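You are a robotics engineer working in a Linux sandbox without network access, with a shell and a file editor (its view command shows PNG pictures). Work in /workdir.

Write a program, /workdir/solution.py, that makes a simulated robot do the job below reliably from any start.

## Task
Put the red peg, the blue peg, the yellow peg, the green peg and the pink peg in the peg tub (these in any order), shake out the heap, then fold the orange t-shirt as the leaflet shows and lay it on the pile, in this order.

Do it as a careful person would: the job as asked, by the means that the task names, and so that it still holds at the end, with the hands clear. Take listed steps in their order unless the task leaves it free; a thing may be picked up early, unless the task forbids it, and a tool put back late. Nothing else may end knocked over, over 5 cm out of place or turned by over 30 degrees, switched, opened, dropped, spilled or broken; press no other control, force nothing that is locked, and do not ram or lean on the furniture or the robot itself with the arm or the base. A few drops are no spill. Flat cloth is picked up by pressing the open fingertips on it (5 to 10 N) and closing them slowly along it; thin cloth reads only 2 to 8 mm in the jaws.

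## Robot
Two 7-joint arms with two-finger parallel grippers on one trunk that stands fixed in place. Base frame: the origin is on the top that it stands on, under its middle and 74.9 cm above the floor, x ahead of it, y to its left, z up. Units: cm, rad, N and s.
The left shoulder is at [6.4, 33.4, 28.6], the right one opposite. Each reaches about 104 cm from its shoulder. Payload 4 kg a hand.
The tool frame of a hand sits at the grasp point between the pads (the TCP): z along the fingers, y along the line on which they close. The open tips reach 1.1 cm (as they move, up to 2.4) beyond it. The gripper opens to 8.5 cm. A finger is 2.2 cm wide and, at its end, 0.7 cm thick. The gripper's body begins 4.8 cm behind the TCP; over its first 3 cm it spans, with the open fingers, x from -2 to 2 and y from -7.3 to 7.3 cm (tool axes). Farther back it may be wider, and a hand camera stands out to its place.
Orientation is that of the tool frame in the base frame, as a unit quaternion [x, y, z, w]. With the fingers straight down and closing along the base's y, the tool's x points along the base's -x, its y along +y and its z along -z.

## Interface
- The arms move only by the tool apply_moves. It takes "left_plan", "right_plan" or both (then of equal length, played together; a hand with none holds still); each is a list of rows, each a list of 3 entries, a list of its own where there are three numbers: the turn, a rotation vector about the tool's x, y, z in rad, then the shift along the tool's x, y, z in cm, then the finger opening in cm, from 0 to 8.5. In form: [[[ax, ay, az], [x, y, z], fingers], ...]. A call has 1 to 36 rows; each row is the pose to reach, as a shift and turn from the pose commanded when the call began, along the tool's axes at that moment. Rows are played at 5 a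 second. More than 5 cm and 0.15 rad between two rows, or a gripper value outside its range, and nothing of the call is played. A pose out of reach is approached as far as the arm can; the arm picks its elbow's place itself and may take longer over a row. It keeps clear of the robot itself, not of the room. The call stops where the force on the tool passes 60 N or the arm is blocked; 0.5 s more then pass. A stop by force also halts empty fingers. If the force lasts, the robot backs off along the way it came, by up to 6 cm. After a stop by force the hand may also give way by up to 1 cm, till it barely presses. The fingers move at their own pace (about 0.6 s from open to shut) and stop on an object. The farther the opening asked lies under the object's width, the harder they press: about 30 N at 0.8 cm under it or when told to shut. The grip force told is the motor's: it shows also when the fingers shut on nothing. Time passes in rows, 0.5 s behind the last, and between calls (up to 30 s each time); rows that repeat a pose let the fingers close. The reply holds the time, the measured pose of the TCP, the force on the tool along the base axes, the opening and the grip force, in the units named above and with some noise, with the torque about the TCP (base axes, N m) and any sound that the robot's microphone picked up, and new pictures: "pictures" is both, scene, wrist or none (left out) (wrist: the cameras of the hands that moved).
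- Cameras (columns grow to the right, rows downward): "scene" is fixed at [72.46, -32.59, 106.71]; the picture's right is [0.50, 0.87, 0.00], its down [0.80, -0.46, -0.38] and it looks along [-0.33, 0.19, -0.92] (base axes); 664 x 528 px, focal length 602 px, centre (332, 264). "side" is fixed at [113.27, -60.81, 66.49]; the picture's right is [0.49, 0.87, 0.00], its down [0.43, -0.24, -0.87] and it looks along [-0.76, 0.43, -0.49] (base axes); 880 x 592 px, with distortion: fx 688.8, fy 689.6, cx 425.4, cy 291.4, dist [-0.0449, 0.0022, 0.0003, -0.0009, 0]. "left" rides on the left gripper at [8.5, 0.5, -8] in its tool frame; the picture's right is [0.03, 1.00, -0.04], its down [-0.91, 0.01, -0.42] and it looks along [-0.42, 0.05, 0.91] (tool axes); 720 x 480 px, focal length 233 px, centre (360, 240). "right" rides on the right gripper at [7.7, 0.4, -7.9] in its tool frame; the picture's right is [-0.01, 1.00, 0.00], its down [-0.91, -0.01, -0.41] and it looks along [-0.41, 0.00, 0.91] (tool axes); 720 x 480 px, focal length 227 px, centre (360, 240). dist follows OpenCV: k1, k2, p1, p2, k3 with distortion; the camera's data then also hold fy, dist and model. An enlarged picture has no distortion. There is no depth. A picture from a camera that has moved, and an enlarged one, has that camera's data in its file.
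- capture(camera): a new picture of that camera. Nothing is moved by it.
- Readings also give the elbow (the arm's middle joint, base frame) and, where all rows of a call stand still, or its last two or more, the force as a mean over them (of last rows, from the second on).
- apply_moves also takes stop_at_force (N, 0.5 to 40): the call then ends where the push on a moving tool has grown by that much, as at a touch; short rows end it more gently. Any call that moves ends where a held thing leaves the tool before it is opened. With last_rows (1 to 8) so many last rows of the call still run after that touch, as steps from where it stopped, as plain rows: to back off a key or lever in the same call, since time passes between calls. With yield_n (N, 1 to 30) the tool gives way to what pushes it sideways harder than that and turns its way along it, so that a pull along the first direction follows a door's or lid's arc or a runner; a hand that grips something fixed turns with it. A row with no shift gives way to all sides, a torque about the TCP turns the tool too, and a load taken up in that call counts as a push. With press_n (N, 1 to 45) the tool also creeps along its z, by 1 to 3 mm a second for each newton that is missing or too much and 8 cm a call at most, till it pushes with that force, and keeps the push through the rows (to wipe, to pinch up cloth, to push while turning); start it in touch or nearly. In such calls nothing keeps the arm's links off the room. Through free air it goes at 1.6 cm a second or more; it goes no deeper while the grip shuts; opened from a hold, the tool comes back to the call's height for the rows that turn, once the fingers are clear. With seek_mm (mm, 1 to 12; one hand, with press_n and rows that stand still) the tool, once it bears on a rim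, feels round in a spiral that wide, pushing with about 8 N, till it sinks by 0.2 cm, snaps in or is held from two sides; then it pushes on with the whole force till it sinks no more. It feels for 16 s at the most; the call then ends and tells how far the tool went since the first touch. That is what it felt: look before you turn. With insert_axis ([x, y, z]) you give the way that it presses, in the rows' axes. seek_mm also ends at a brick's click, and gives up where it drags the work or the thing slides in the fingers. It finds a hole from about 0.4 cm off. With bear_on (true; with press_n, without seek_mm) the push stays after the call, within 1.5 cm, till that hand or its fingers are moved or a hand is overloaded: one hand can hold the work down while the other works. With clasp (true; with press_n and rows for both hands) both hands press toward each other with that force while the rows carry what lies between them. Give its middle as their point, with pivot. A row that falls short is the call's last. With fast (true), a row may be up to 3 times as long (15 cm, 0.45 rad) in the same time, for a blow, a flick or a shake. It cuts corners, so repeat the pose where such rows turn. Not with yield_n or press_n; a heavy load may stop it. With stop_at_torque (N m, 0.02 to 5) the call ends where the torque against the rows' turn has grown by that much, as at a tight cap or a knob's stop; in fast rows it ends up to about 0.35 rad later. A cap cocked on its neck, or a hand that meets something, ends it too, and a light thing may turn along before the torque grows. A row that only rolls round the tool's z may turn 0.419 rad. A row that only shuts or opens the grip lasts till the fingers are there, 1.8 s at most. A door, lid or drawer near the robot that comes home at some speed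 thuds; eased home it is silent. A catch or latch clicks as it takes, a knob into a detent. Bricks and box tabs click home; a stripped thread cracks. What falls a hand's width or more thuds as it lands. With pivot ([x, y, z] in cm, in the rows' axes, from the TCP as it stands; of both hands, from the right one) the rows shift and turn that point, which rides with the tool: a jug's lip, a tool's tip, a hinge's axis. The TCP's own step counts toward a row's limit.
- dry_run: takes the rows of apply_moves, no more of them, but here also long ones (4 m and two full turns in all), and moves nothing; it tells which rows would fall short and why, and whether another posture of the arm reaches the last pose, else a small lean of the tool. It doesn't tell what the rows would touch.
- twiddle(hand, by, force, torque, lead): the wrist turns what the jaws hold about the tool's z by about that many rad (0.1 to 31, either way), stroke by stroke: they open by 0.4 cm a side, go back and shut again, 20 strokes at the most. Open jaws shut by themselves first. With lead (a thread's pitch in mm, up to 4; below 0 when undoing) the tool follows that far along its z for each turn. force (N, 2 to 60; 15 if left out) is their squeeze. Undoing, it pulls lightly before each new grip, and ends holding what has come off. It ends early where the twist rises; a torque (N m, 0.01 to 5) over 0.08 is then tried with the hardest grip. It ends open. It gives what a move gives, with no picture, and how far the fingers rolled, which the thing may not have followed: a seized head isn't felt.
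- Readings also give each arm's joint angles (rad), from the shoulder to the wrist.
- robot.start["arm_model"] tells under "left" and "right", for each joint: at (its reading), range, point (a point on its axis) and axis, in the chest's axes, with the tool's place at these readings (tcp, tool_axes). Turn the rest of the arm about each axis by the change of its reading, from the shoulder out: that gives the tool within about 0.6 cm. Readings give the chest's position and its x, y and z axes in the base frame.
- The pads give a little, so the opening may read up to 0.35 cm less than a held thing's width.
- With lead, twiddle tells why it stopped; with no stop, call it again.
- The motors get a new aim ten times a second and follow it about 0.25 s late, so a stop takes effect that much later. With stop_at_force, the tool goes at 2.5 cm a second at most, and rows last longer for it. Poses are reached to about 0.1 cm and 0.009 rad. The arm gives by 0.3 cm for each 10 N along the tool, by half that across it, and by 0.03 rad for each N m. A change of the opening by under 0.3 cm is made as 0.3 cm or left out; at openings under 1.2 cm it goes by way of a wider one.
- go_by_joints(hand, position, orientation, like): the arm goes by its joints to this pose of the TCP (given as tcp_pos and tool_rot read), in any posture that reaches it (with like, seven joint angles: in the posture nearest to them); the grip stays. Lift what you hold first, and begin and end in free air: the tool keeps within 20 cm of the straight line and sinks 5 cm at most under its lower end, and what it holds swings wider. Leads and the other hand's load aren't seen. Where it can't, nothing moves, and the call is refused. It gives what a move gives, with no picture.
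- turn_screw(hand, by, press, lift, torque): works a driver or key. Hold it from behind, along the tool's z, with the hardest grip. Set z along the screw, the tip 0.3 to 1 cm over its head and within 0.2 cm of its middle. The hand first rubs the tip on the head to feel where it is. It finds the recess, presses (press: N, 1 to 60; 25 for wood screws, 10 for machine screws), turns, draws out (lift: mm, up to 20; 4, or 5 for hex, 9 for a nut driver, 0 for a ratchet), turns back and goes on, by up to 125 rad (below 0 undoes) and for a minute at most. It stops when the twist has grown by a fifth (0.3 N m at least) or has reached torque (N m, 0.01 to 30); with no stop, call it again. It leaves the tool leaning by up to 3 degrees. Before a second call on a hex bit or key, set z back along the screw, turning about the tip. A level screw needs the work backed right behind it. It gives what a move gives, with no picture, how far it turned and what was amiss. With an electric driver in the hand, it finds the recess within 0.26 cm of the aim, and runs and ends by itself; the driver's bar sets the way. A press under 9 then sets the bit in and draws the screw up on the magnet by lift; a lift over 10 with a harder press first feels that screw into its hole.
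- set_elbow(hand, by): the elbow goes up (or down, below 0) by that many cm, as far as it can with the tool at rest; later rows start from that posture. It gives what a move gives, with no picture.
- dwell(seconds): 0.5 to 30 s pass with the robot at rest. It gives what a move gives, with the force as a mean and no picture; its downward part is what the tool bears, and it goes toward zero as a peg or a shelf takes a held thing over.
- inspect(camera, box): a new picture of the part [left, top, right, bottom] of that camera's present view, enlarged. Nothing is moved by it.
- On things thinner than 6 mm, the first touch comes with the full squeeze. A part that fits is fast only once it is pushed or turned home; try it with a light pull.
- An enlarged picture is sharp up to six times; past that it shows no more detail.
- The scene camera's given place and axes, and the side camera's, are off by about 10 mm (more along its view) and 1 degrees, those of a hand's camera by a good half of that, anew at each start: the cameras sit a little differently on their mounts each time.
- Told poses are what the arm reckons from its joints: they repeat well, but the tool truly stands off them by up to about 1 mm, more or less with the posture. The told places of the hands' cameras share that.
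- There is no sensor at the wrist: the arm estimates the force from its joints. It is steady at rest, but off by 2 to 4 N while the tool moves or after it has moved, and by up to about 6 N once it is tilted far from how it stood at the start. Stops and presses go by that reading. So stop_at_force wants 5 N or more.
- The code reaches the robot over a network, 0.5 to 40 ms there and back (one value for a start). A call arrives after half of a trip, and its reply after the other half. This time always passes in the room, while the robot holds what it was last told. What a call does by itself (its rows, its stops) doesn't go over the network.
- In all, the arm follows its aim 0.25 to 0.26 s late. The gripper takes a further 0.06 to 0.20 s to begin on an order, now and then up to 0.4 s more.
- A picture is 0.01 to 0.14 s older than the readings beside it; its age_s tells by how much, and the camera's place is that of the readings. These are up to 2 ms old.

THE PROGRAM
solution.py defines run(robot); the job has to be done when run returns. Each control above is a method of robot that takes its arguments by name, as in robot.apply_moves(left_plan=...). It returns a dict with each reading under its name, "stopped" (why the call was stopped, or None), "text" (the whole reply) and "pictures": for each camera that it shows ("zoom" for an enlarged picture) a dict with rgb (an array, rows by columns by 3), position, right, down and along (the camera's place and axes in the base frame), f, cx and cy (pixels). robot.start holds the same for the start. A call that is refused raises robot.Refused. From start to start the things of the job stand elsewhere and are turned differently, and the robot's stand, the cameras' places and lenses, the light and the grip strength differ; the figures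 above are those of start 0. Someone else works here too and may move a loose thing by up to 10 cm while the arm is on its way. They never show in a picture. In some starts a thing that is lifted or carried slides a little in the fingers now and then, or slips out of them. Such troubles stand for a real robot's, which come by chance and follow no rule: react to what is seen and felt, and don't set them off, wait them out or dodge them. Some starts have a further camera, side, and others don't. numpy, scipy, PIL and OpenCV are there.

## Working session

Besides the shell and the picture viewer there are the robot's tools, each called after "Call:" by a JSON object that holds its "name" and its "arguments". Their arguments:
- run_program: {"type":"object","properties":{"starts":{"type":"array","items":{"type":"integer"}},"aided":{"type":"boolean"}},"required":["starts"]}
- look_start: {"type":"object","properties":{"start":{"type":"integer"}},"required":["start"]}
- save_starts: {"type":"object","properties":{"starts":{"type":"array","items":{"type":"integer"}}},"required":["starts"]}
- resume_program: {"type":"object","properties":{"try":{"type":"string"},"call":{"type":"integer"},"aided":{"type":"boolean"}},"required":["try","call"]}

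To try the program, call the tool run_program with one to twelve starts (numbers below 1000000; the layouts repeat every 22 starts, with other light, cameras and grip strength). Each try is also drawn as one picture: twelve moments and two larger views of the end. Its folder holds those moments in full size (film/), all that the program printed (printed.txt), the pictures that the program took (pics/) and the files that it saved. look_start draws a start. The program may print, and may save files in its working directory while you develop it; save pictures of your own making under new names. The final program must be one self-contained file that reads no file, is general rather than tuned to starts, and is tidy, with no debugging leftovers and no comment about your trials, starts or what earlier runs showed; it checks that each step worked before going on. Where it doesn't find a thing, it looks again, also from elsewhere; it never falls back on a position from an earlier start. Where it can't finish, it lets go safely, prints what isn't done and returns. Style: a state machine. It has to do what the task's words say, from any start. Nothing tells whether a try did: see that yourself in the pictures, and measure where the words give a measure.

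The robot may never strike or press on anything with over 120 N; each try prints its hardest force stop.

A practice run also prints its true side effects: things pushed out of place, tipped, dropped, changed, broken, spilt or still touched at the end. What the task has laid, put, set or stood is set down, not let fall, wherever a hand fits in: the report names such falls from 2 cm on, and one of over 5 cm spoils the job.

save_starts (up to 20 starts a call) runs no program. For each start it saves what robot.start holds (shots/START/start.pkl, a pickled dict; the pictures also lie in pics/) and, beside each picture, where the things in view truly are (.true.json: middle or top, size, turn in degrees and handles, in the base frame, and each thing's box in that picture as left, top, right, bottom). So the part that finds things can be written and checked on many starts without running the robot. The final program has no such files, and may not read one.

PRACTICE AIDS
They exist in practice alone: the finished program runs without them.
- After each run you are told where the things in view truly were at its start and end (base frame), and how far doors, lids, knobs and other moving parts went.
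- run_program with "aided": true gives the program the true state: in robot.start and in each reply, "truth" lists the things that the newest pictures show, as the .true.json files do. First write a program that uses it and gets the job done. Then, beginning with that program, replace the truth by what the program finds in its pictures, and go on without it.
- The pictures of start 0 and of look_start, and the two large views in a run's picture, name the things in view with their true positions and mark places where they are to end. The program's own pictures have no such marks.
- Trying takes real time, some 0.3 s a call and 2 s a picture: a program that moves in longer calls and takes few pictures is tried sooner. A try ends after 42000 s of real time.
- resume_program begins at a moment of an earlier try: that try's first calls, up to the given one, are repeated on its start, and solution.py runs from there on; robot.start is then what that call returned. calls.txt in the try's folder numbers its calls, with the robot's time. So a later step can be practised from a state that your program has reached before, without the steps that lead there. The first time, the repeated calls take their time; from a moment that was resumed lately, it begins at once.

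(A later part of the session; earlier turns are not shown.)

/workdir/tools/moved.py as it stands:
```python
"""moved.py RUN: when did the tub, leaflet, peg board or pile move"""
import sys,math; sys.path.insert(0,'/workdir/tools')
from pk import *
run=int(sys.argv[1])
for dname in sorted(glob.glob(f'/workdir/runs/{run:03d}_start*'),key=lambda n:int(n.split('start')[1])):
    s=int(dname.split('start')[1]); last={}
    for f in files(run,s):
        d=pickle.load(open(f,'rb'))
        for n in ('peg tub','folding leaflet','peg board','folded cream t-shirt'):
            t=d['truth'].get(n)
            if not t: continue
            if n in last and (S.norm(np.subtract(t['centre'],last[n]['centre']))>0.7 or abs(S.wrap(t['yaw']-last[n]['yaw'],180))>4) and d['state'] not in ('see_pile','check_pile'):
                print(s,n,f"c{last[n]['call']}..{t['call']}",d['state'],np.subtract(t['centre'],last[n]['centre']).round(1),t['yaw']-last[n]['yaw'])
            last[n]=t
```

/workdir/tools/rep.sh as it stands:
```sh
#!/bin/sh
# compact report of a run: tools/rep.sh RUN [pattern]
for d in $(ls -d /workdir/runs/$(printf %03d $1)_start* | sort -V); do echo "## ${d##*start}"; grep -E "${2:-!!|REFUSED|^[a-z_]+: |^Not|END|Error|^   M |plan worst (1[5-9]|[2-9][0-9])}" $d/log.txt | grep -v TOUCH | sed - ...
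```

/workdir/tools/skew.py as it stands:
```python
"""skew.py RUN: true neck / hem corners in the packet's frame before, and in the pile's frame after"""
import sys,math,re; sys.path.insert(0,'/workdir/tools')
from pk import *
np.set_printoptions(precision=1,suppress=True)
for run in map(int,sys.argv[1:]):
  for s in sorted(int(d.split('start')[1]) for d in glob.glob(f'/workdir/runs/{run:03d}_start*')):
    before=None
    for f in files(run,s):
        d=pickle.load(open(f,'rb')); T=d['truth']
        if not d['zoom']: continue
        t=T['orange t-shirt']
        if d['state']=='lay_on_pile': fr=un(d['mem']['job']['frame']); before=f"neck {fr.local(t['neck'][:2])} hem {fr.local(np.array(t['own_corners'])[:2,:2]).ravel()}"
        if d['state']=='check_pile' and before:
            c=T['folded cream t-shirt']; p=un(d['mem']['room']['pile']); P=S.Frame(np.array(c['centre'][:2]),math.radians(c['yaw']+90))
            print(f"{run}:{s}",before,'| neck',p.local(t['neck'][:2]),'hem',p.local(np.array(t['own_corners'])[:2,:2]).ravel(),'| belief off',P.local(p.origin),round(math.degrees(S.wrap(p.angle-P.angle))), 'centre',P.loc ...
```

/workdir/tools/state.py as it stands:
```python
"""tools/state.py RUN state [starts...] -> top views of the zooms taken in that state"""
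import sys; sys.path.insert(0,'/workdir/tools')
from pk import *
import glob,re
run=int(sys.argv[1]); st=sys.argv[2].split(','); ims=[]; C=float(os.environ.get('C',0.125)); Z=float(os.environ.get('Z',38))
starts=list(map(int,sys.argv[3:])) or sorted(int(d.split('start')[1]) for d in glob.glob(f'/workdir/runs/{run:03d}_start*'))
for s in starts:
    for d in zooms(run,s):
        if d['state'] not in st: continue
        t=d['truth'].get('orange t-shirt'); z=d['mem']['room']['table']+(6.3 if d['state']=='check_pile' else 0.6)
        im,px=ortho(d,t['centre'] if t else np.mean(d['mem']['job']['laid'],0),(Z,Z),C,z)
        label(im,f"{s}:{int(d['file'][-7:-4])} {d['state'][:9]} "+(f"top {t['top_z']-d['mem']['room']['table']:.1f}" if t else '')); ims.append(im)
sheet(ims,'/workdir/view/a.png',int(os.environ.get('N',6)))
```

```bash
cd /workdir && cp -r dev/src bak/src30 && W=190 tools/rep.sh 30 '!!|REFUSED|^[a-z_]+: |^Not|END|Error|HANG|^   M c[0-9]+ (fold|check)|plan worst (1[5-9]|[2-9][0-9])'
```

```text
## 0
M c188 fold_hem length=44 width=16.8 out=0.449 off=0.124 w3=16.1 w20=17.3 w35=16.9 at [46.0, 10.0] 291 open 0.48
M c198 check_packet length=22.2 width=16.9 out=0.481 fill=0.956 at [57.0, -19.0] 292 open 0.25
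HANG neck [1.3, 0.7, -19.5] hem [-1.5, 7.6, -16.3] [-1.1, -4.5, -18.1] cuffs [-0.4, -5.2, -10.0] [-0.6, 5.6, -10.6] L [-0.0, 6.8, -0.0]
M c228 check_pile length=23.3 width=19.1 dv=-0.278 du=0.837 turn=0.88 edges=1.11 out=0.902 fill=0.926 at [57.0, -19.0] 292 open 0.29
END t=446.9 real=2296 cpu=33
## 2
M c177 fold_hem length=43.6 width=17.9 out=0.37 off=-0.154 w3=17.5 w20=18.1 w35=17.8 at [54.0, 7.0] 258 open 0.5
M c187 check_packet length=21.7 width=18.3 out=0.423 fill=0.952 at [47.0, -24.0] 258 open 0.25
HANG neck [2.8, 1.3, -19.4] hem [0.6, 3.5, -16.8] [-0.1, -3.6, -15.9] cuffs [-0.1, -6.9, -13.3] [-0.1, 6.8, -9.3] L [0.0, 7.6, 0.1]
M c215 check_pile length=22.9 width=18.3 dv=-0.0176 du=0.624 turn=2.96 edges=1.53 out=0.827 fill=0.947 at [47.0, -24.0] 259 open 0.27
END t=407.9 real=2129 cpu=29
## 3
M c185 fold_hem length=44 width=17.1 out=0.952 off=-0.105 w3=15.8 w20=17.2 w35=17.3 at [46.0, 7.0] 288 open 0.48
M c195 check_packet length=22.1 width=17.2 out=0.49 fill=0.928 at [56.0, -23.0] 288 open 0.25
HANG neck [2.3, 0.9, -19.1] hem [-0.8, 3.1, -18.2] [0.4, -3.3, -17.7] cuffs [0.9, -5.0, -11.3] [-0.8, 5.9, -9.6] L [-0.1, 6.7, -0.0]
M c223 check_pile length=23.2 width=17.9 dv=-0.824 du=0.387 turn=1.6 edges=1.22 out=0.615 fill=0.936 at [57.0, -23.0] 288 open 0.27
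END t=430.7 real=2267 cpu=32
## 4
M c194 fold_hem length=43 width=17 out=0.421 off=0.142 w3=16.7 w20=17.1 w35=16.8 at [74.0, -4.0] 213 open 0.49
M c204 check_packet length=21.7 width=16.9 out=0.421 fill=0.951 at [48.0, -20.0] 212 open 0.25
HANG neck [3.7, 0.0, -19.1] hem [-0.6, 1.9, -16.7] [0.6, -3.4, -17.4] cuffs [0.6, -6.3, -12.7] [0.9, 6.4, -12.3] L [0.0, 6.9, 0.4]
M c233 check_pile length=23.1 width=17.4 dv=-0.34 du=-0.0234 turn=1.29 edges=1.01 out=0.568 fill=0.927 at [48.0, -20.0] 213 open 0.27
return_pile: a move fell short
END t=466.8 real=2539 cpu=32
## 5
shake_out: the fingers closed on nothing
M c224 fold_hem length=43.1 width=18 out=0.768 off=-0.161 w3=15.6 w20=17.9 w35=19.3 at [49.0, 9.0] 278 open 0.48
M c234 check_packet length=21.6 width=19.2 out=0.458 fill=0.922 at [53.0, -21.0] 278 open 0.26
HANG neck [2.5, 1.5, -19.5] hem [-0.7, 6.0, -16.2] [-1.7, -3.4, -16.7] cuffs [1.6, -3.1, -15.7] [-0.4, 9.3, -7.7] L [0.1, 7.5, 0.0]
M c264 check_pile length=23 width=18.7 dv=0.111 du=0.401 turn=-0.228 edges=0.541 out=0.853 fill=0.936 at [53.0, -21.0] 277 open 0.28
END t=495.0 real=2442 cpu=34
## 6
c70 apply_m8 R[28.9,-19.2,11.1] h81 l[2,-16] o0.65 F[1,-1,-1] sw4 !! stopped in row 6 (right hand): the held thing left the tool
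stow_peg: what was held left the fingers
M c198 fold_hem length=43.6 width=16.8 out=1.02 off=-0.228 w3=16 w20=16.9 w35=17 at [44.0, 7.0] 282 open 0.48
M c208 check_packet length=21.9 width=17 out=0.55 fill=0.959 at [51.0, -23.0] 283 open 0.25
HANG neck [2.8, -1.6, -19.0] hem [-0.7, 5.0, -18.6] [-0.7, -4.5, -17.6] cuffs [-0.2, -3.4, -10.4] [-0.6, 6.5, -12.2] L [0.1, 6.4, -0.1]
M c237 check_pile length=22.5 width=17.7 dv=0.356 du=0.0324 turn=0.962 edges=0.828 out=0.601 fill=0.929 at [51.0, -23.0] 283 open 0.27
END t=444.4 real=2325 cpu=32
## 7
M c198 fold_hem length=43.5 width=16.6 out=0.521 off=0.187 w3=15.9 w20=16.7 w35=17.2 at [49.0, 8.0] 281 open 0.47
M c208 check_packet length=22.1 width=17 out=0.283 fill=0.955 at [55.0, -22.0] 280 open 0.25
HANG neck [2.3, -1.3, -20.5] hem [-1.5, 5.5, -17.6] [-1.4, -4.5, -17.7] cuffs [0.5, -6.6, -14.1] [-0.1, 5.4, -10.0] L [0.1, 6.7, -0.0]
M c236 check_pile length=22.9 width=18.4 dv=0.137 du=0.631 turn=3.46 edges=1.58 out=0.701 fill=0.94 at [55.0, -22.0] 280 open 0.28
END t=456.9 real=2296 cpu=32
## 8
M c189 fold_hem length=43.7 width=17.1 out=0.703 off=0.451 w3=16 w20=17.3 w35=17.3 at [54.0, 15.0] 281 open 0.49
M c200 check_packet length=22.1 width=17.3 out=0.515 fill=0.941 at [60.0, -17.0] 281 open 0.25
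HANG neck [1.0, 0.9, -18.8] hem [-2.3, 1.6, -16.3] [-1.5, -7.3, -16.9] cuffs [-2.0, -11.5, -12.8] [-1.7, 6.9, -9.8] L [0.1, 6.8, 0.3]
M c229 check_pile length=23.1 width=18.2 dv=-1.15 du=-0.725 turn=-1.21 edges=1.43 out=1.16 fill=0.931 at [60.0, -17.0] 281 open 0.27
END t=424.0 real=2342 cpu=31
## 9
M c200 fold_hem length=43.4 width=15.8 out=0.507 off=-0.0734 w3=15.4 w20=15.9 w35=15.6 at [43.0, 10.0] 290 open 0.46
M c210 check_packet length=22.4 width=15.7 out=0.446 fill=0.958 at [54.0, -19.0] 289 open 0.24
M c283 fold_hem length=44.1 width=16.4 out=0.853 off=-0.0128 w3=15 w20=16.4 w35=17.2 at [52.0, 14.0] 270 open 0.48
plan worst 19.3 0.31s {'right': [[42.0, -44.0, 36.0], [52.0, -35.0, 28.0], [59.0, -21.0, 20.0], [61.0, -4.0, 12.0], [58.0, 14.0, 12.0], [58.0, 14.0, 5.0], [58.0, 14.0, 5.0], [58.0, 14.0, 5.0
plan worst 19.3 0.35s {'right': [[42.0, -44.0, 36.0], [52.0, -35.0, 28.0], [59.0, -21.0, 20.0], [61.0, -4.0, 12.0], [60.0, 5.0, 12.0], [58.0, 14.0, 12.0], [58.0, 14.0, 5.0], [58.0, 14.0, 5.0
plan worst 19.3 0.44s {'right': [[42.0, -44.0, 36.0], [52.0, -35.0, 28.0], [59.0, -21.0, 20.0], [61.0, -4.0, 12.0], [60.0, 5.0, 12.0], [59.0, 10.0, 12.0], [58.0, 14.0, 12.0], [58.0, 14.0, 5.
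M c293 check_packet length=21.8 width=16.8 out=0.488 fill=0.936 at [51.0, -18.0] 267 open 0.24
if _S["t"] > 540: raise RuntimeError("CAP")
RuntimeError: CAP
END t=540.5 real=3097 cpu=37
## 10
M c184 fold_hem length=43.8 width=16.5 out=2.51 off=-0.417 w3=15.5 w20=16 w35=16 at [44.0, 16.0] 284 open 0.47
M c194 fold_hem length=44 width=16 out=0.94 off=-0.15 w3=15.3 w20=16.1 w35=15.9 at [44.0, 16.0] 284 open 0.46
M c204 check_packet length=22.2 width=17.1 out=0.143 fill=0.941 at [51.0, -14.0] 283 open 0.24
HANG neck [3.4, 0.5, -19.5] hem [-1.4, 8.4, -18.1] [-0.0, -3.2, -17.1] cuffs [0.8, -3.2, -15.5] [-0.9, 7.2, -9.0] L [0.0, 6.7, -0.1]
M c232 check_pile length=23 width=18.6 dv=-0.597 du=1.19 turn=5.63 edges=2.5 out=1.31 fill=0.949 at [51.0, -14.0] 283 open 0.29
Not done: fold the t-shirt; lay it neatly on the pile
END t=442.2 real=2425 cpu=31
## 11
M c179 fold_hem length=43.5 width=16.1 out=0.576 off=0.199 w3=15.1 w20=16.2 w35=16.3 at [51.0, 10.0] 279 open 0.45
M c189 check_packet length=21.7 width=16.3 out=0.198 fill=0.957 at [56.0, -21.0] 277 open 0.23
HANG neck [2.9, -0.9, -18.9] hem [-0.0, 1.4, -17.2] [-1.6, -5.0, -16.1] cuffs [0.5, -8.0, -10.8] [0.3, 4.5, -9.9] L [0.1, 6.5, 0.2]
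M c217 check_pile length=22.2 width=16.9 dv=-0.277 du=-0.049 turn=-0.544 edges=1.16 out=0.537 fill=0.948 at [56.0, -21.0] 277 open 0.25
END t=430.6 real=2283 cpu=31
## 21
plan worst 21.0 0.25s {'right': [[42.0, -44.0, 36.0], [53.0, -36.0, 28.0], [63.0, -24.0, 20.0], [69.0, -8.0, 13.0], [70.0, 11.0, 12.0], [70.0, 11.0, 5.0], [70.0, 11.0, 5.0], [70.0, 11.0, 5.0
c153 apply_m18 L[42.3,9.1,12.5] h16 l[1,1] o0.28 F[-2,0,-2] sw4 R[67.8,3.4,12.7] h1 l[21,11] o0.0 F[1,2,0] sw0 !! stopped in row 4 (right hand): the held thing left the tool
lay_by_hem: what was held left the fingers
M c208 fold_hem length=43.8 width=17.4 out=0.376 off=0.524 w3=16.4 w20=17.6 w35=17.4 at [30.0, -1.0] 351 open 0.48
M c219 check_packet length=22 width=18.2 out=0.199 fill=0.937 at [62.0, -6.0] 356 open 0.26
HANG neck [1.7, -0.8, -19.4] hem [-1.6, 3.5, -16.6] [-0.3, -4.8, -16.8] cuffs [-1.6, -8.0, -13.5] [1.0, 3.4, -8.7] L [-0.2, -7.2, 0.1]
M c249 check_pile length=23.3 width=17.6 dv=-0.702 du=-0.0708 turn=-2.52 edges=1.3 out=0.865 fill=0.941 at [62.0, -6.0] 355 open 0.27
END t=454.5 real=2542 cpu=36
```

```bash
cd /workdir && python3 tools/state.py 30 check_packet,check_pile; python3 tools/skew.py 30; python3 tools/moved.py 30
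```

```text
/workdir/view/a.png (1216, 1824, 3)
30:0 neck [10.2 -0.7] hem [ 8.9 -2.   8.4  0. ] | neck [10.1  1.5] hem [ 5.9  8.   6.8 -4.6] | belief off [-0.1 -0.2] 2 centre [-1.4  0.7]
30:2 neck [9.6 0.2] hem [10.  -2.2  6.4  4.5] | neck [10.4  1.3] hem [ 7.   3.5  6.2 -4.2] | belief off [-0.4  0. ] 1 centre [-1.4  0.5]
30:3 neck [ 9.6 -0.3] hem [11.1 -0.4  8.3  1.6] | neck [9.8 2.5] hem [ 7.5  4.4  5.8 -3.5] | belief off [-0.2 -0.1] 3 centre [-2.3  0.2]
30:4 neck [9.7 0.5] hem [ 9.7 -1.3  8.2  2. ] | neck [10.1  0.4] hem [ 6.7  1.5  6.1 -4.5] | belief off [-0.6  0.1] 1 centre [-1.8 -0.1]
30:5 neck [10.1 -1.7] hem [ 8.3 -3.   7.9  2.3] | neck [10.9  2.5] hem [ 6.1  5.3  5.9 -3.8] | belief off [-0.3  0.1] 0 centre [-0.9  0.7]
30:6 neck [ 9.6 -0. ] hem [10.5 -2.4  8.3  3.9] | neck [10.  0.] hem [ 8.3  5.   7.7 -4.1] | belief off [-0.5  0.2] 1 centre [-1.   0.1]
30:7 neck [10.6  0.1] hem [ 8.4 -0.8  8.8  1.9] | neck [10.9  1.3] hem [ 6.6  5.9  5.4 -4.4] | belief off [-0.1 -0. ] 1 centre [-0.9  0.5]
30:8 neck [ 9.9 -0.2] hem [10.2 -0.2  6.7  3.3] | neck [8.9 1.4] hem [ 6.   1.9  4.8 -7.1] | belief off [-0.   0.1] 1 centre [-2.6 -0.7]
30:10 neck [10.1  0.2] hem [ 9.9 -2.7  8.   1.3] | neck [10.3  2.7] hem [ 6.6 11.4  6.3 -3.5] | belief off [-0.1  0.1] 1 centre [-1.5  1.7]
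30:11 neck [ 9.7 -0.1] hem [8.4 0.1 7.2 2. ] | neck [9.5 0.1] hem [ 7.7  2.4  5.1 -5.2] | belief off [-0.3 -0. ] 2 centre [-1.3 -0.1]
30:21 neck [9.8 0.3] hem [ 9.2 -2.7  7.2  4. ] | neck [10.  -0.8] hem [ 5.9  4.4  6.1 -4.1] | belief off [-0.3  0. ] 2 centre [-2.3 -0.3]
0 folding leaflet c188..197 check_packet [0.1 0.9 0. ] -1.0
3 folding leaflet c147..163 judge [0.2 1.4 0. ] -1.0
4 peg tub c121..143 judge [-2.   0.8  0. ] 10.0
5 peg tub c190..202 judge [-0.6  3.   0. ] 3.0
5 peg board c190..202 judge [0.1 2.8 0. ] 4.0
7 folding leaflet c198..207 check_packet [0.4 1.6 0. ] -2.0
10 folding leaflet c194..203 check_packet [-0.3  1.1  0. ] 1.0
```

View /workdir/view/a.png

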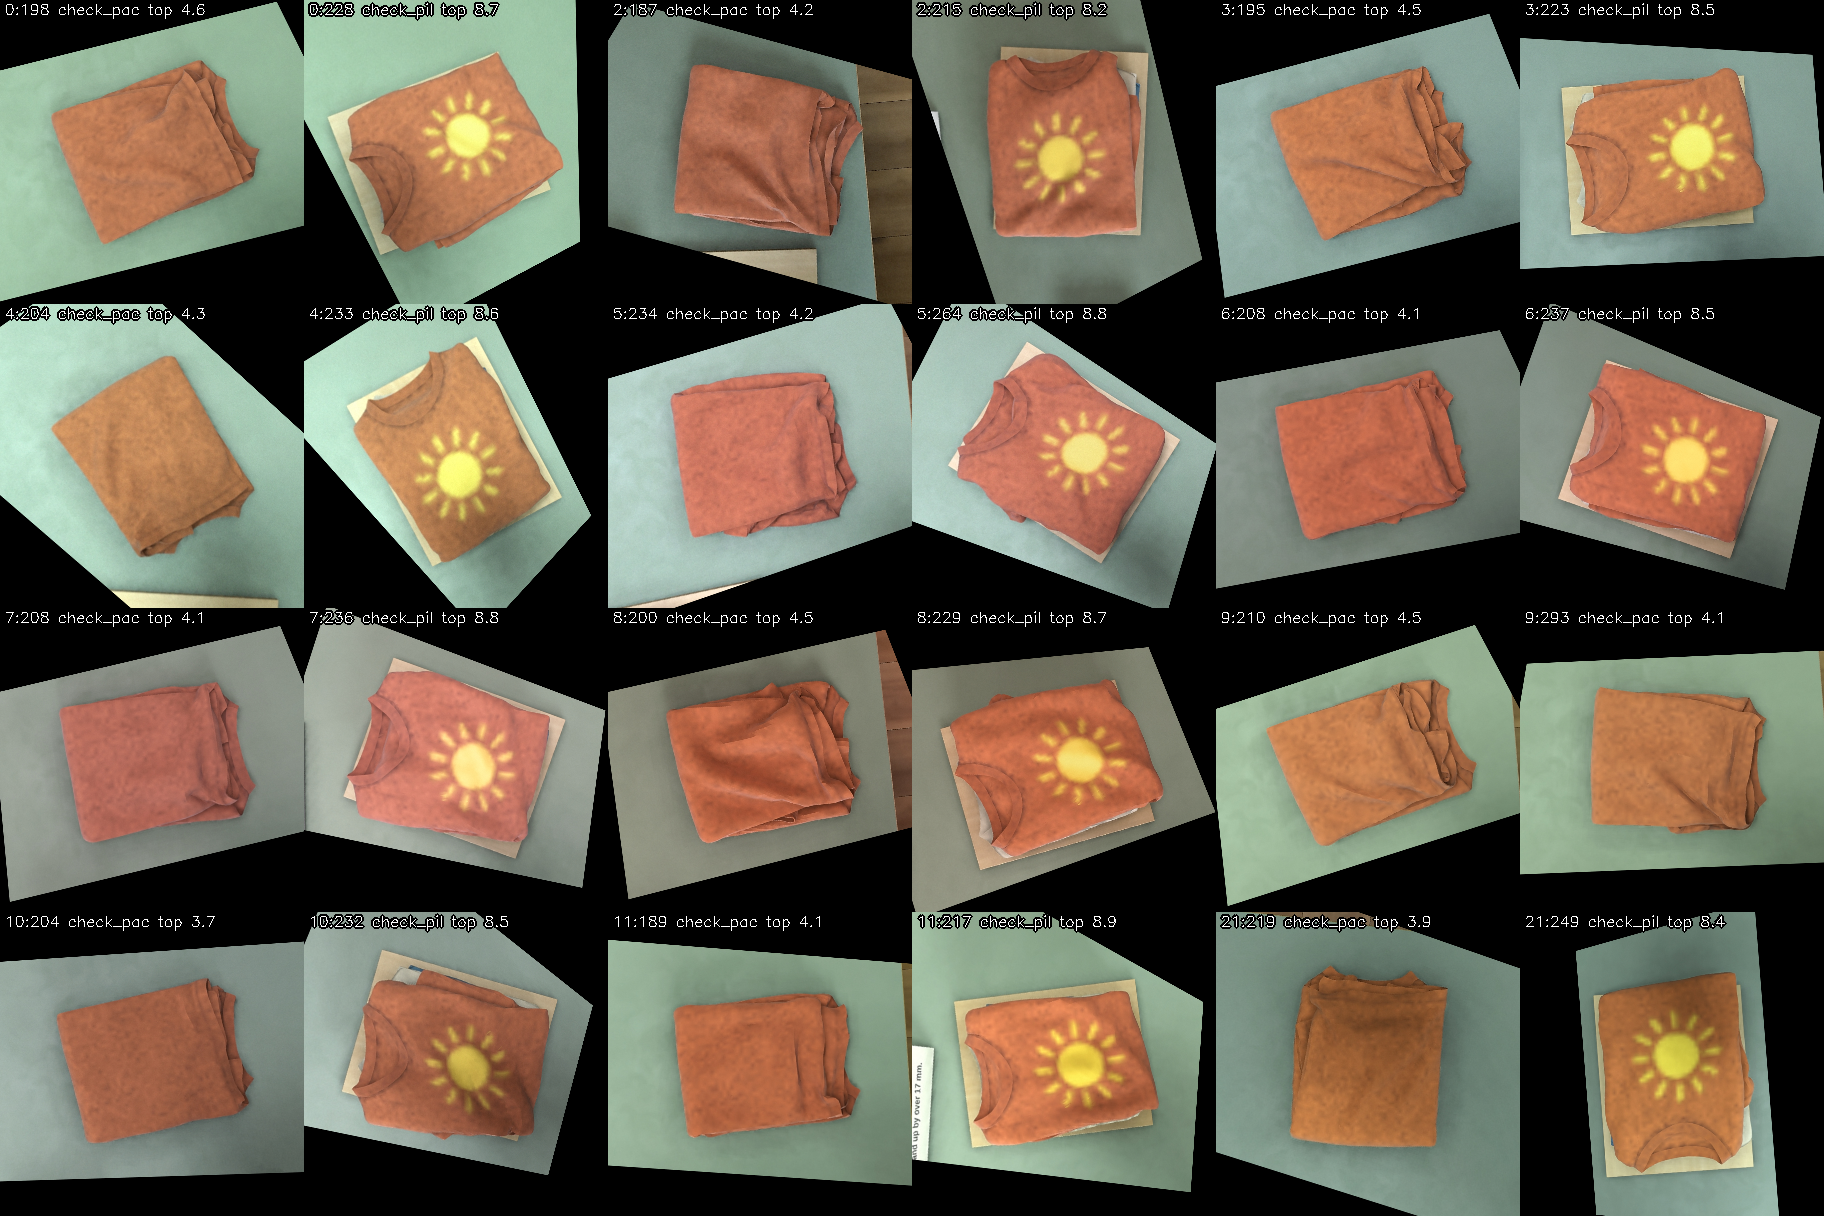

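```bash
cd /workdir && wc -l dev/src/* && cat dev/src/70_fold* 
```

```text
    93 dev/src/00_head.py
   455 dev/src/10_arms.py
   134 dev/src/20_view.py
    52 dev/src/22_eyes.py
   252 dev/src/25_room.py
   199 dev/src/30_shirt.py
    71 dev/src/35_layout.py
   202 dev/src/40_cloth.py
   235 dev/src/50_job.py
   157 dev/src/60_spread.py
   218 dev/src/70_fold.py
     3 dev/src/90_tail.py
  2071 total

    # ---- folding

    def fold_sides(self):
        """Fold each side over by its hem corner and by its sleeve's seam, so that the sleeve lies back on it."""
        cloth, shirt, frame = self.cloth, self.shirt, self.frame
        self.done("shake out the heap")
        self.visits["lay"] = self.visits["tuck"] = 0
        if not self.again("fold", 4):
            return self.stop
        foot = np.mean([shirt.edge(frame.world((5, 0)), side * frame.left) for side in (1, -1)], 0)
        axis = unit(frame.world(shirt.collar(frame).mean(0)) - foot)
        self.frame = frame = Frame(foot - 5 * axis, float(angle_of(axis)))
        for k, side in enumerate((1, -1)):
            shirt, inward = self.see_shirt() if k else shirt, -side * frame.left
            sleeve = min(17.0, side * frame.local(shirt.edge(frame.world((33, 0)), -inward))[1] - 1.3)
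            seam = Spot(frame.world((33, side * sleeve)), inward, 3.0)
            hem = self.corner_spot(shirt.corners(frame, deg(135))[k], frame.ahead, inward)
            folds = []
            for spot, crease, stroke in ((cloth.level_spot(seam, seam.at + inward), 8.8, 1.0), (hem, 8.0, 3.2)):
                ahead, left = frame.local(spot.bite)
                folds.append(Fold(spot, frame.world((ahead, 2 * side * crease - left)), 1.5, stroke))
            together, singly = cloth.folders(folds), [cloth.folders([fold]) for fold in folds]
            for _, work in [together] if together[0] < singly[0][0] + singly[1][0] + 10 else singly:
                cloth.fold(work)
        return self.fold_hem

    def fold_hem(self):
        """Check the strip that the sides have left, and fold its hem up to the collar."""
        self.fallback = self.fold_hem
        shirt = self.see_shirt()
        frame, size = shirt.rectangle(self.frame.angle)
        if size[0] < FOLDED[0] + 4:
            return self.check_packet
        self.measures = dict(length=size[0], width=size[1], out=shirt.sticks_out(frame, size), off=self.frame.local(frame.origin)[1], **{f"w{v}": norm(shirt.edge(frame.world((v - 21, 0)), frame.left) - shirt.edge(frame.world((v - 21, 0)), -frame.left)) for v in (3, 20, 35)})  # DEV
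        if np.abs(self.frame.local(shirt.outline)[:, 1]).max() > FOLDED[1] / 2 + 1.6 and self.again("tuck", 3):
            return self.tuck
        if not (self.good_enough(abs(size[1] - FOLDED[1]) - 2.2, NECK[0] - 2.5 - size[0], shirt.sticks_out(frame, size) - 2.5)
                and self.again("fold the hem", 7)):
            return self.shake_out
        crease, folds = size[0] / 2 - FOLDED[0] - 0.8, []
        for side in (1, -1):
            spot = Spot(shirt.rear_corner(frame, side) + 0.9 * frame.ahead, frame.ahead, 3.8, deg(30), 0.1)
            spot = self.cloth.level_spot(spot, spot.at + frame.ahead)
            ahead, left = frame.local(spot.bite)
            folds.append(Fold(spot, frame.world((2 * crease - ahead, left)), 2.2, 4.5))
        self.cloth.fold(self.cloth.folders(folds)[1])
        self.frame = frame
        self.laid = frame.world([(-4, 13), (25, 13), (25, -13), (-4, -13)])
        return self.check_packet

    def tuck(self):
        """Fold in what still stands out at a side of the strip."""
        frame, outline = self.frame, self.frame.local(self.shirt.outline)
        ahead, left = outline[np.argmax(np.abs(outline[:, 1]))]
        side = np.sign(left)
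        spot = Spot(frame.world((ahead, left - 0.8 * side)), -side * frame.left, 3.0)
        spot = self.cloth.level_spot(spot, spot.at + spot.inward)
        target = frame.world((ahead, side * np.clip(17.0 - abs(left), 1.0, 5.5)))
        self.cloth.fold(self.cloth.folders([Fold(spot, target, 2.2, 2.5)])[1])
        return self.fold_hem

    def good_enough(self, *excesses):
        """Whether no measure is over its limit; the last attempt at folding is judged less strictly."""
        return max(excesses) < (0.0 if self.visits["fold"] < 3 else 1.5)

    def check_packet(self):
        """Check the folded shirt, wherever it lies."""
        self.fallback = self.check_packet
        shirt = self.see_shirt(0.8)
        if self.on_pile().mean() > 0.1:
            return self.check_pile
        self.cover, self.room.pile_top = None, PILE_TOP
        self.frame, size = shirt.rectangle(self.frame.angle)
        self.measures = dict(length=size[0], width=size[1], out=shirt.sticks_out(self.frame, size), fill=shirt.area / size.prod())  # DEV
        neat = self.good_enough(*np.abs(size - FOLDED) - 2.2, shirt.sticks_out(self.frame, size) - 1.6)
        if neat and not shirt.face_up:
            return self.fetch_pile if self.again("fetch the pile", 7) else self.give_up
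        self.after_pile = self.shake_out
        return self.return_pile

    # ---- the pile

    def on_pile(self):
        """Which of the shirt's points lie over the pile."""
        return (np.abs(self.room.pile.local(self.shirt.points)) < np.divide(PILE, 2)).all(1)

    def see_pile(self):
        """Look for the pile where it should stand, then where it came from, till it shows in the middle of a view."""
        room = self.room
        expected = aimed = room.pile
        for height in (36.0, 44.0, 40.0, 52.0, 44.0):
            view = self.look(aimed.corners((36, 32)), height, 16.0)
            if self.cover is None:
                pile = find_pile(view, room)
            else:
                shirt = Shirt(view, room, Grid(aimed, (60, 60), 0.25), PILE_TOP + 1.2)
                pile = shirt.found and Frame(Frame(shirt.centre, aimed.angle).world(-self.cover), aimed.angle)
            if not pile:
                aimed = self.mover.came_from if aimed is expected and self.mover.came_from else expected
                continue
            room.pile = Frame(pile.origin, aimed.angle + wrap(pile.angle - aimed.angle, math.pi))
            room.update()
            if norm(pile.origin - aimed.origin) < 7:
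                return room.pile
            aimed = room.pile
        raise Trouble("the pile is not to be seen")

    def closed_end(self, side):
        """The spots at which the hands take the folded shirt."""
        return {hand: Spot(self.shirt.rear_corner(self.frame, SIDE[hand] * side) + self.frame.ahead, self.frame.ahead,
                           5.5, deg(15), 0.15, 0.45) for hand in HANDS}

    def carry(self, spots, pile):
        """The ways of the hands that lift the folded shirt by its closed end and lay it on a pile, turned over."""
        left, right = (spots[hand].bite for hand in HANDS)
        middle, angle, span, ahead = (left + right) / 2, float(angle_of(left - right)), norm(left - right), self.frame.ahead
        side, table = -np.sign(across(ahead) @ (left - right)), self.room.table
        stops = [(xyz(middle + v * ahead, table + z), angle, span) for v, z in ((0, 0), (4.5, 8), (13, 19), (14, 30))]
        shorter = FOLDED[0] - np.ptp(self.shirt.outline @ ahead)
        stops += [(xyz(pile.world((v + shorter / 2, 0)), table + PILE_TOP + z), pile.angle + side * math.pi / 2, span - 0.2)
                  for v, z in LAY_ON_PILE]
        ways = self.cloth.abreast(*stops)
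        for left, right in zip(*ways.values()):
            for way in (left, right):
                way.jaws, way.slack, way.rigid = angle_of(left.at - right.at) + math.pi / 2, deg(15), 10.0
                way.cant, way.lean = deg(16 if way.at[2] < table + PILE_TOP + 2 else 48), np.zeros(2)
        return ways

    def carrying(self, pile):
        """The cost of laying the folded shirt on the pile in that frame, and the hands' side there."""
        choices = []
        with self.room.pile_at(pile):
            for side in (1, -1):
                spots = self.closed_end(-side)
                _, worst, total = self.arms.plan({hand: [self.cloth.over_spot(spots[hand], 0.0), *path]
                                                  for hand, path in self.carry(spots, pile).items()}, from_here=False)
                choices.append((worst + 0.3 * total, side))
        return min(choices)

    def fetch_pile(self):
        """Slide the pile to where both hands can lay the shirt on it, if they can't where it stands."""
        pile = self.see_pile()
        self.home = self.home or pile
        stands = sorted(((cost + self.carrying(stand)[0] + 8 * sum(stand.near(tried) for tried in self.stands_tried), stand)
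                         for cost, stand, _ in self.layout.pile_stands(7, walk(self.shirt.outline, 5.0)[0])),
                        key=lambda stand: stand[0])
        least, stand = np.inf, pile
        for cost, other in stands:
            if cost < least and not other.near(pile):
                cost += 1.5 * self.mover.plan(other)[0]
            if cost < least:
                least, stand = cost, other
        self.stands_tried.append(stand)
        if not stand.near(pile):
            self.mover.slide(stand)
            if not self.see_pile().near(stand, 2.5, deg(8)):
                return self.check_packet
        return self.lay_on_pile

    def lay_on_pile(self):
        """Lift the folded shirt by its closed end and lay it down the other way, so that it is turned over."""
        cloth, pile = self.cloth, self.room.pile
        self.frame = self.see_shirt(0.8).rectangle(self.frame.angle)[0]
        spots = self.closed_end(-self.carrying(pile)[1])
        ways = self.carry(spots, pile)
        cloth.pinch(spots, ways, 15.0)
        self.laid = pile.corners((32, 28))
        carry, lay = ({hand: path[part] for hand, path in ways.items()} for part in np.s_[:-5, -5:])
        self.arms.go(carry, lay, pace=(3.0, 0.12), hold=2)
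        cloth.check_held(HANDS)
        cloth.lay(lay, 4.5, GENTLE)
        self.stands_tried.clear()
        return self.check_pile

    def check_pile(self):
        """Check that the shirt lies neatly on the pile, with its edges on the pile's and its print on top."""
        pile, shirt = self.room.pile, self.see_shirt(PILE_TOP + 1.2)
        self.cover, self.room.pile_top = pile.local(shirt.centre), FULL_PILE_TOP - 1
        frame, size = shirt.rectangle(pile.angle)
        off_edges = np.abs(pile.local(frame.corners(size)) - pile.local(pile.corners(PILE))).max()
        self.measures = dict(length=size[0], width=size[1], dv=pile.local(frame.origin)[0], du=pile.local(frame.origin)[1], turn=math.degrees(frame.angle - pile.angle), edges=off_edges, out=shirt.sticks_out(frame, size), fill=shirt.area / size.prod())  # DEV
        neat = shirt.face_up and max(*np.abs(size - PILE), off_edges) < 2.4 and shirt.sticks_out(frame, size) < 1.5
        if neat:
            self.done("fold the t-shirt", "lay it neatly on the pile")
        elif self.visits["fold"] < 3 and self.again("take back", 4):
            return self.take_back
        self.after_pile = self.stop
        return self.return_pile

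    def take_back(self):
        """Lift the shirt off the pile and put it down where it was folded, to begin anew."""
        arms, cloth, room = self.arms, self.cloth, self.room
        points = self.shirt.points[self.shirt.grid.depth(self.shirt.mask)[self.shirt.mask] > 3]
        spot = Spot(points[np.argmin(norm(points - room.pile.origin))], room.pile.ahead, 5.0, thickness=0.5)
        spot = cloth.level_spot(spot, self.shirt.centre)
        ways = [Way(xyz(xy, room.table + z)) for xy, z in ((spot.at, 42), (self.frame.origin, 42), (self.frame.origin, 6))]
        hand = min(HANDS, key=lambda h: arms.cost({h: [cloth.over_spot(spot, 0.0), *ways]}))
        cloth.pinch({hand: spot}, {hand: ways}, 18.0)
        self.laid = self.frame.corners((36, 36))
        arms.go({hand: ways})
        cloth.check_held([hand])
        cloth.let_go([hand], 5.5)
        return self.check_packet

    def return_pile(self):
        """Slide the pile back to where it stood, and see that it stands there."""
        self.fallback = self.return_pile
        if self.home and self.visits.get("return the pile"):
            self.see_pile()
        if self.home and not self.room.pile.near(self.home, 3.0, deg(15)) and self.again("return the pile", 4):
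            self.mover.slide(self.home)
            return self.return_pile
        if self.visits.pop("return the pile", 0) > 4:
            self.undone.append("put the pile back in its place")
        self.fallback = self.after_pile
        return self.after_pile
```

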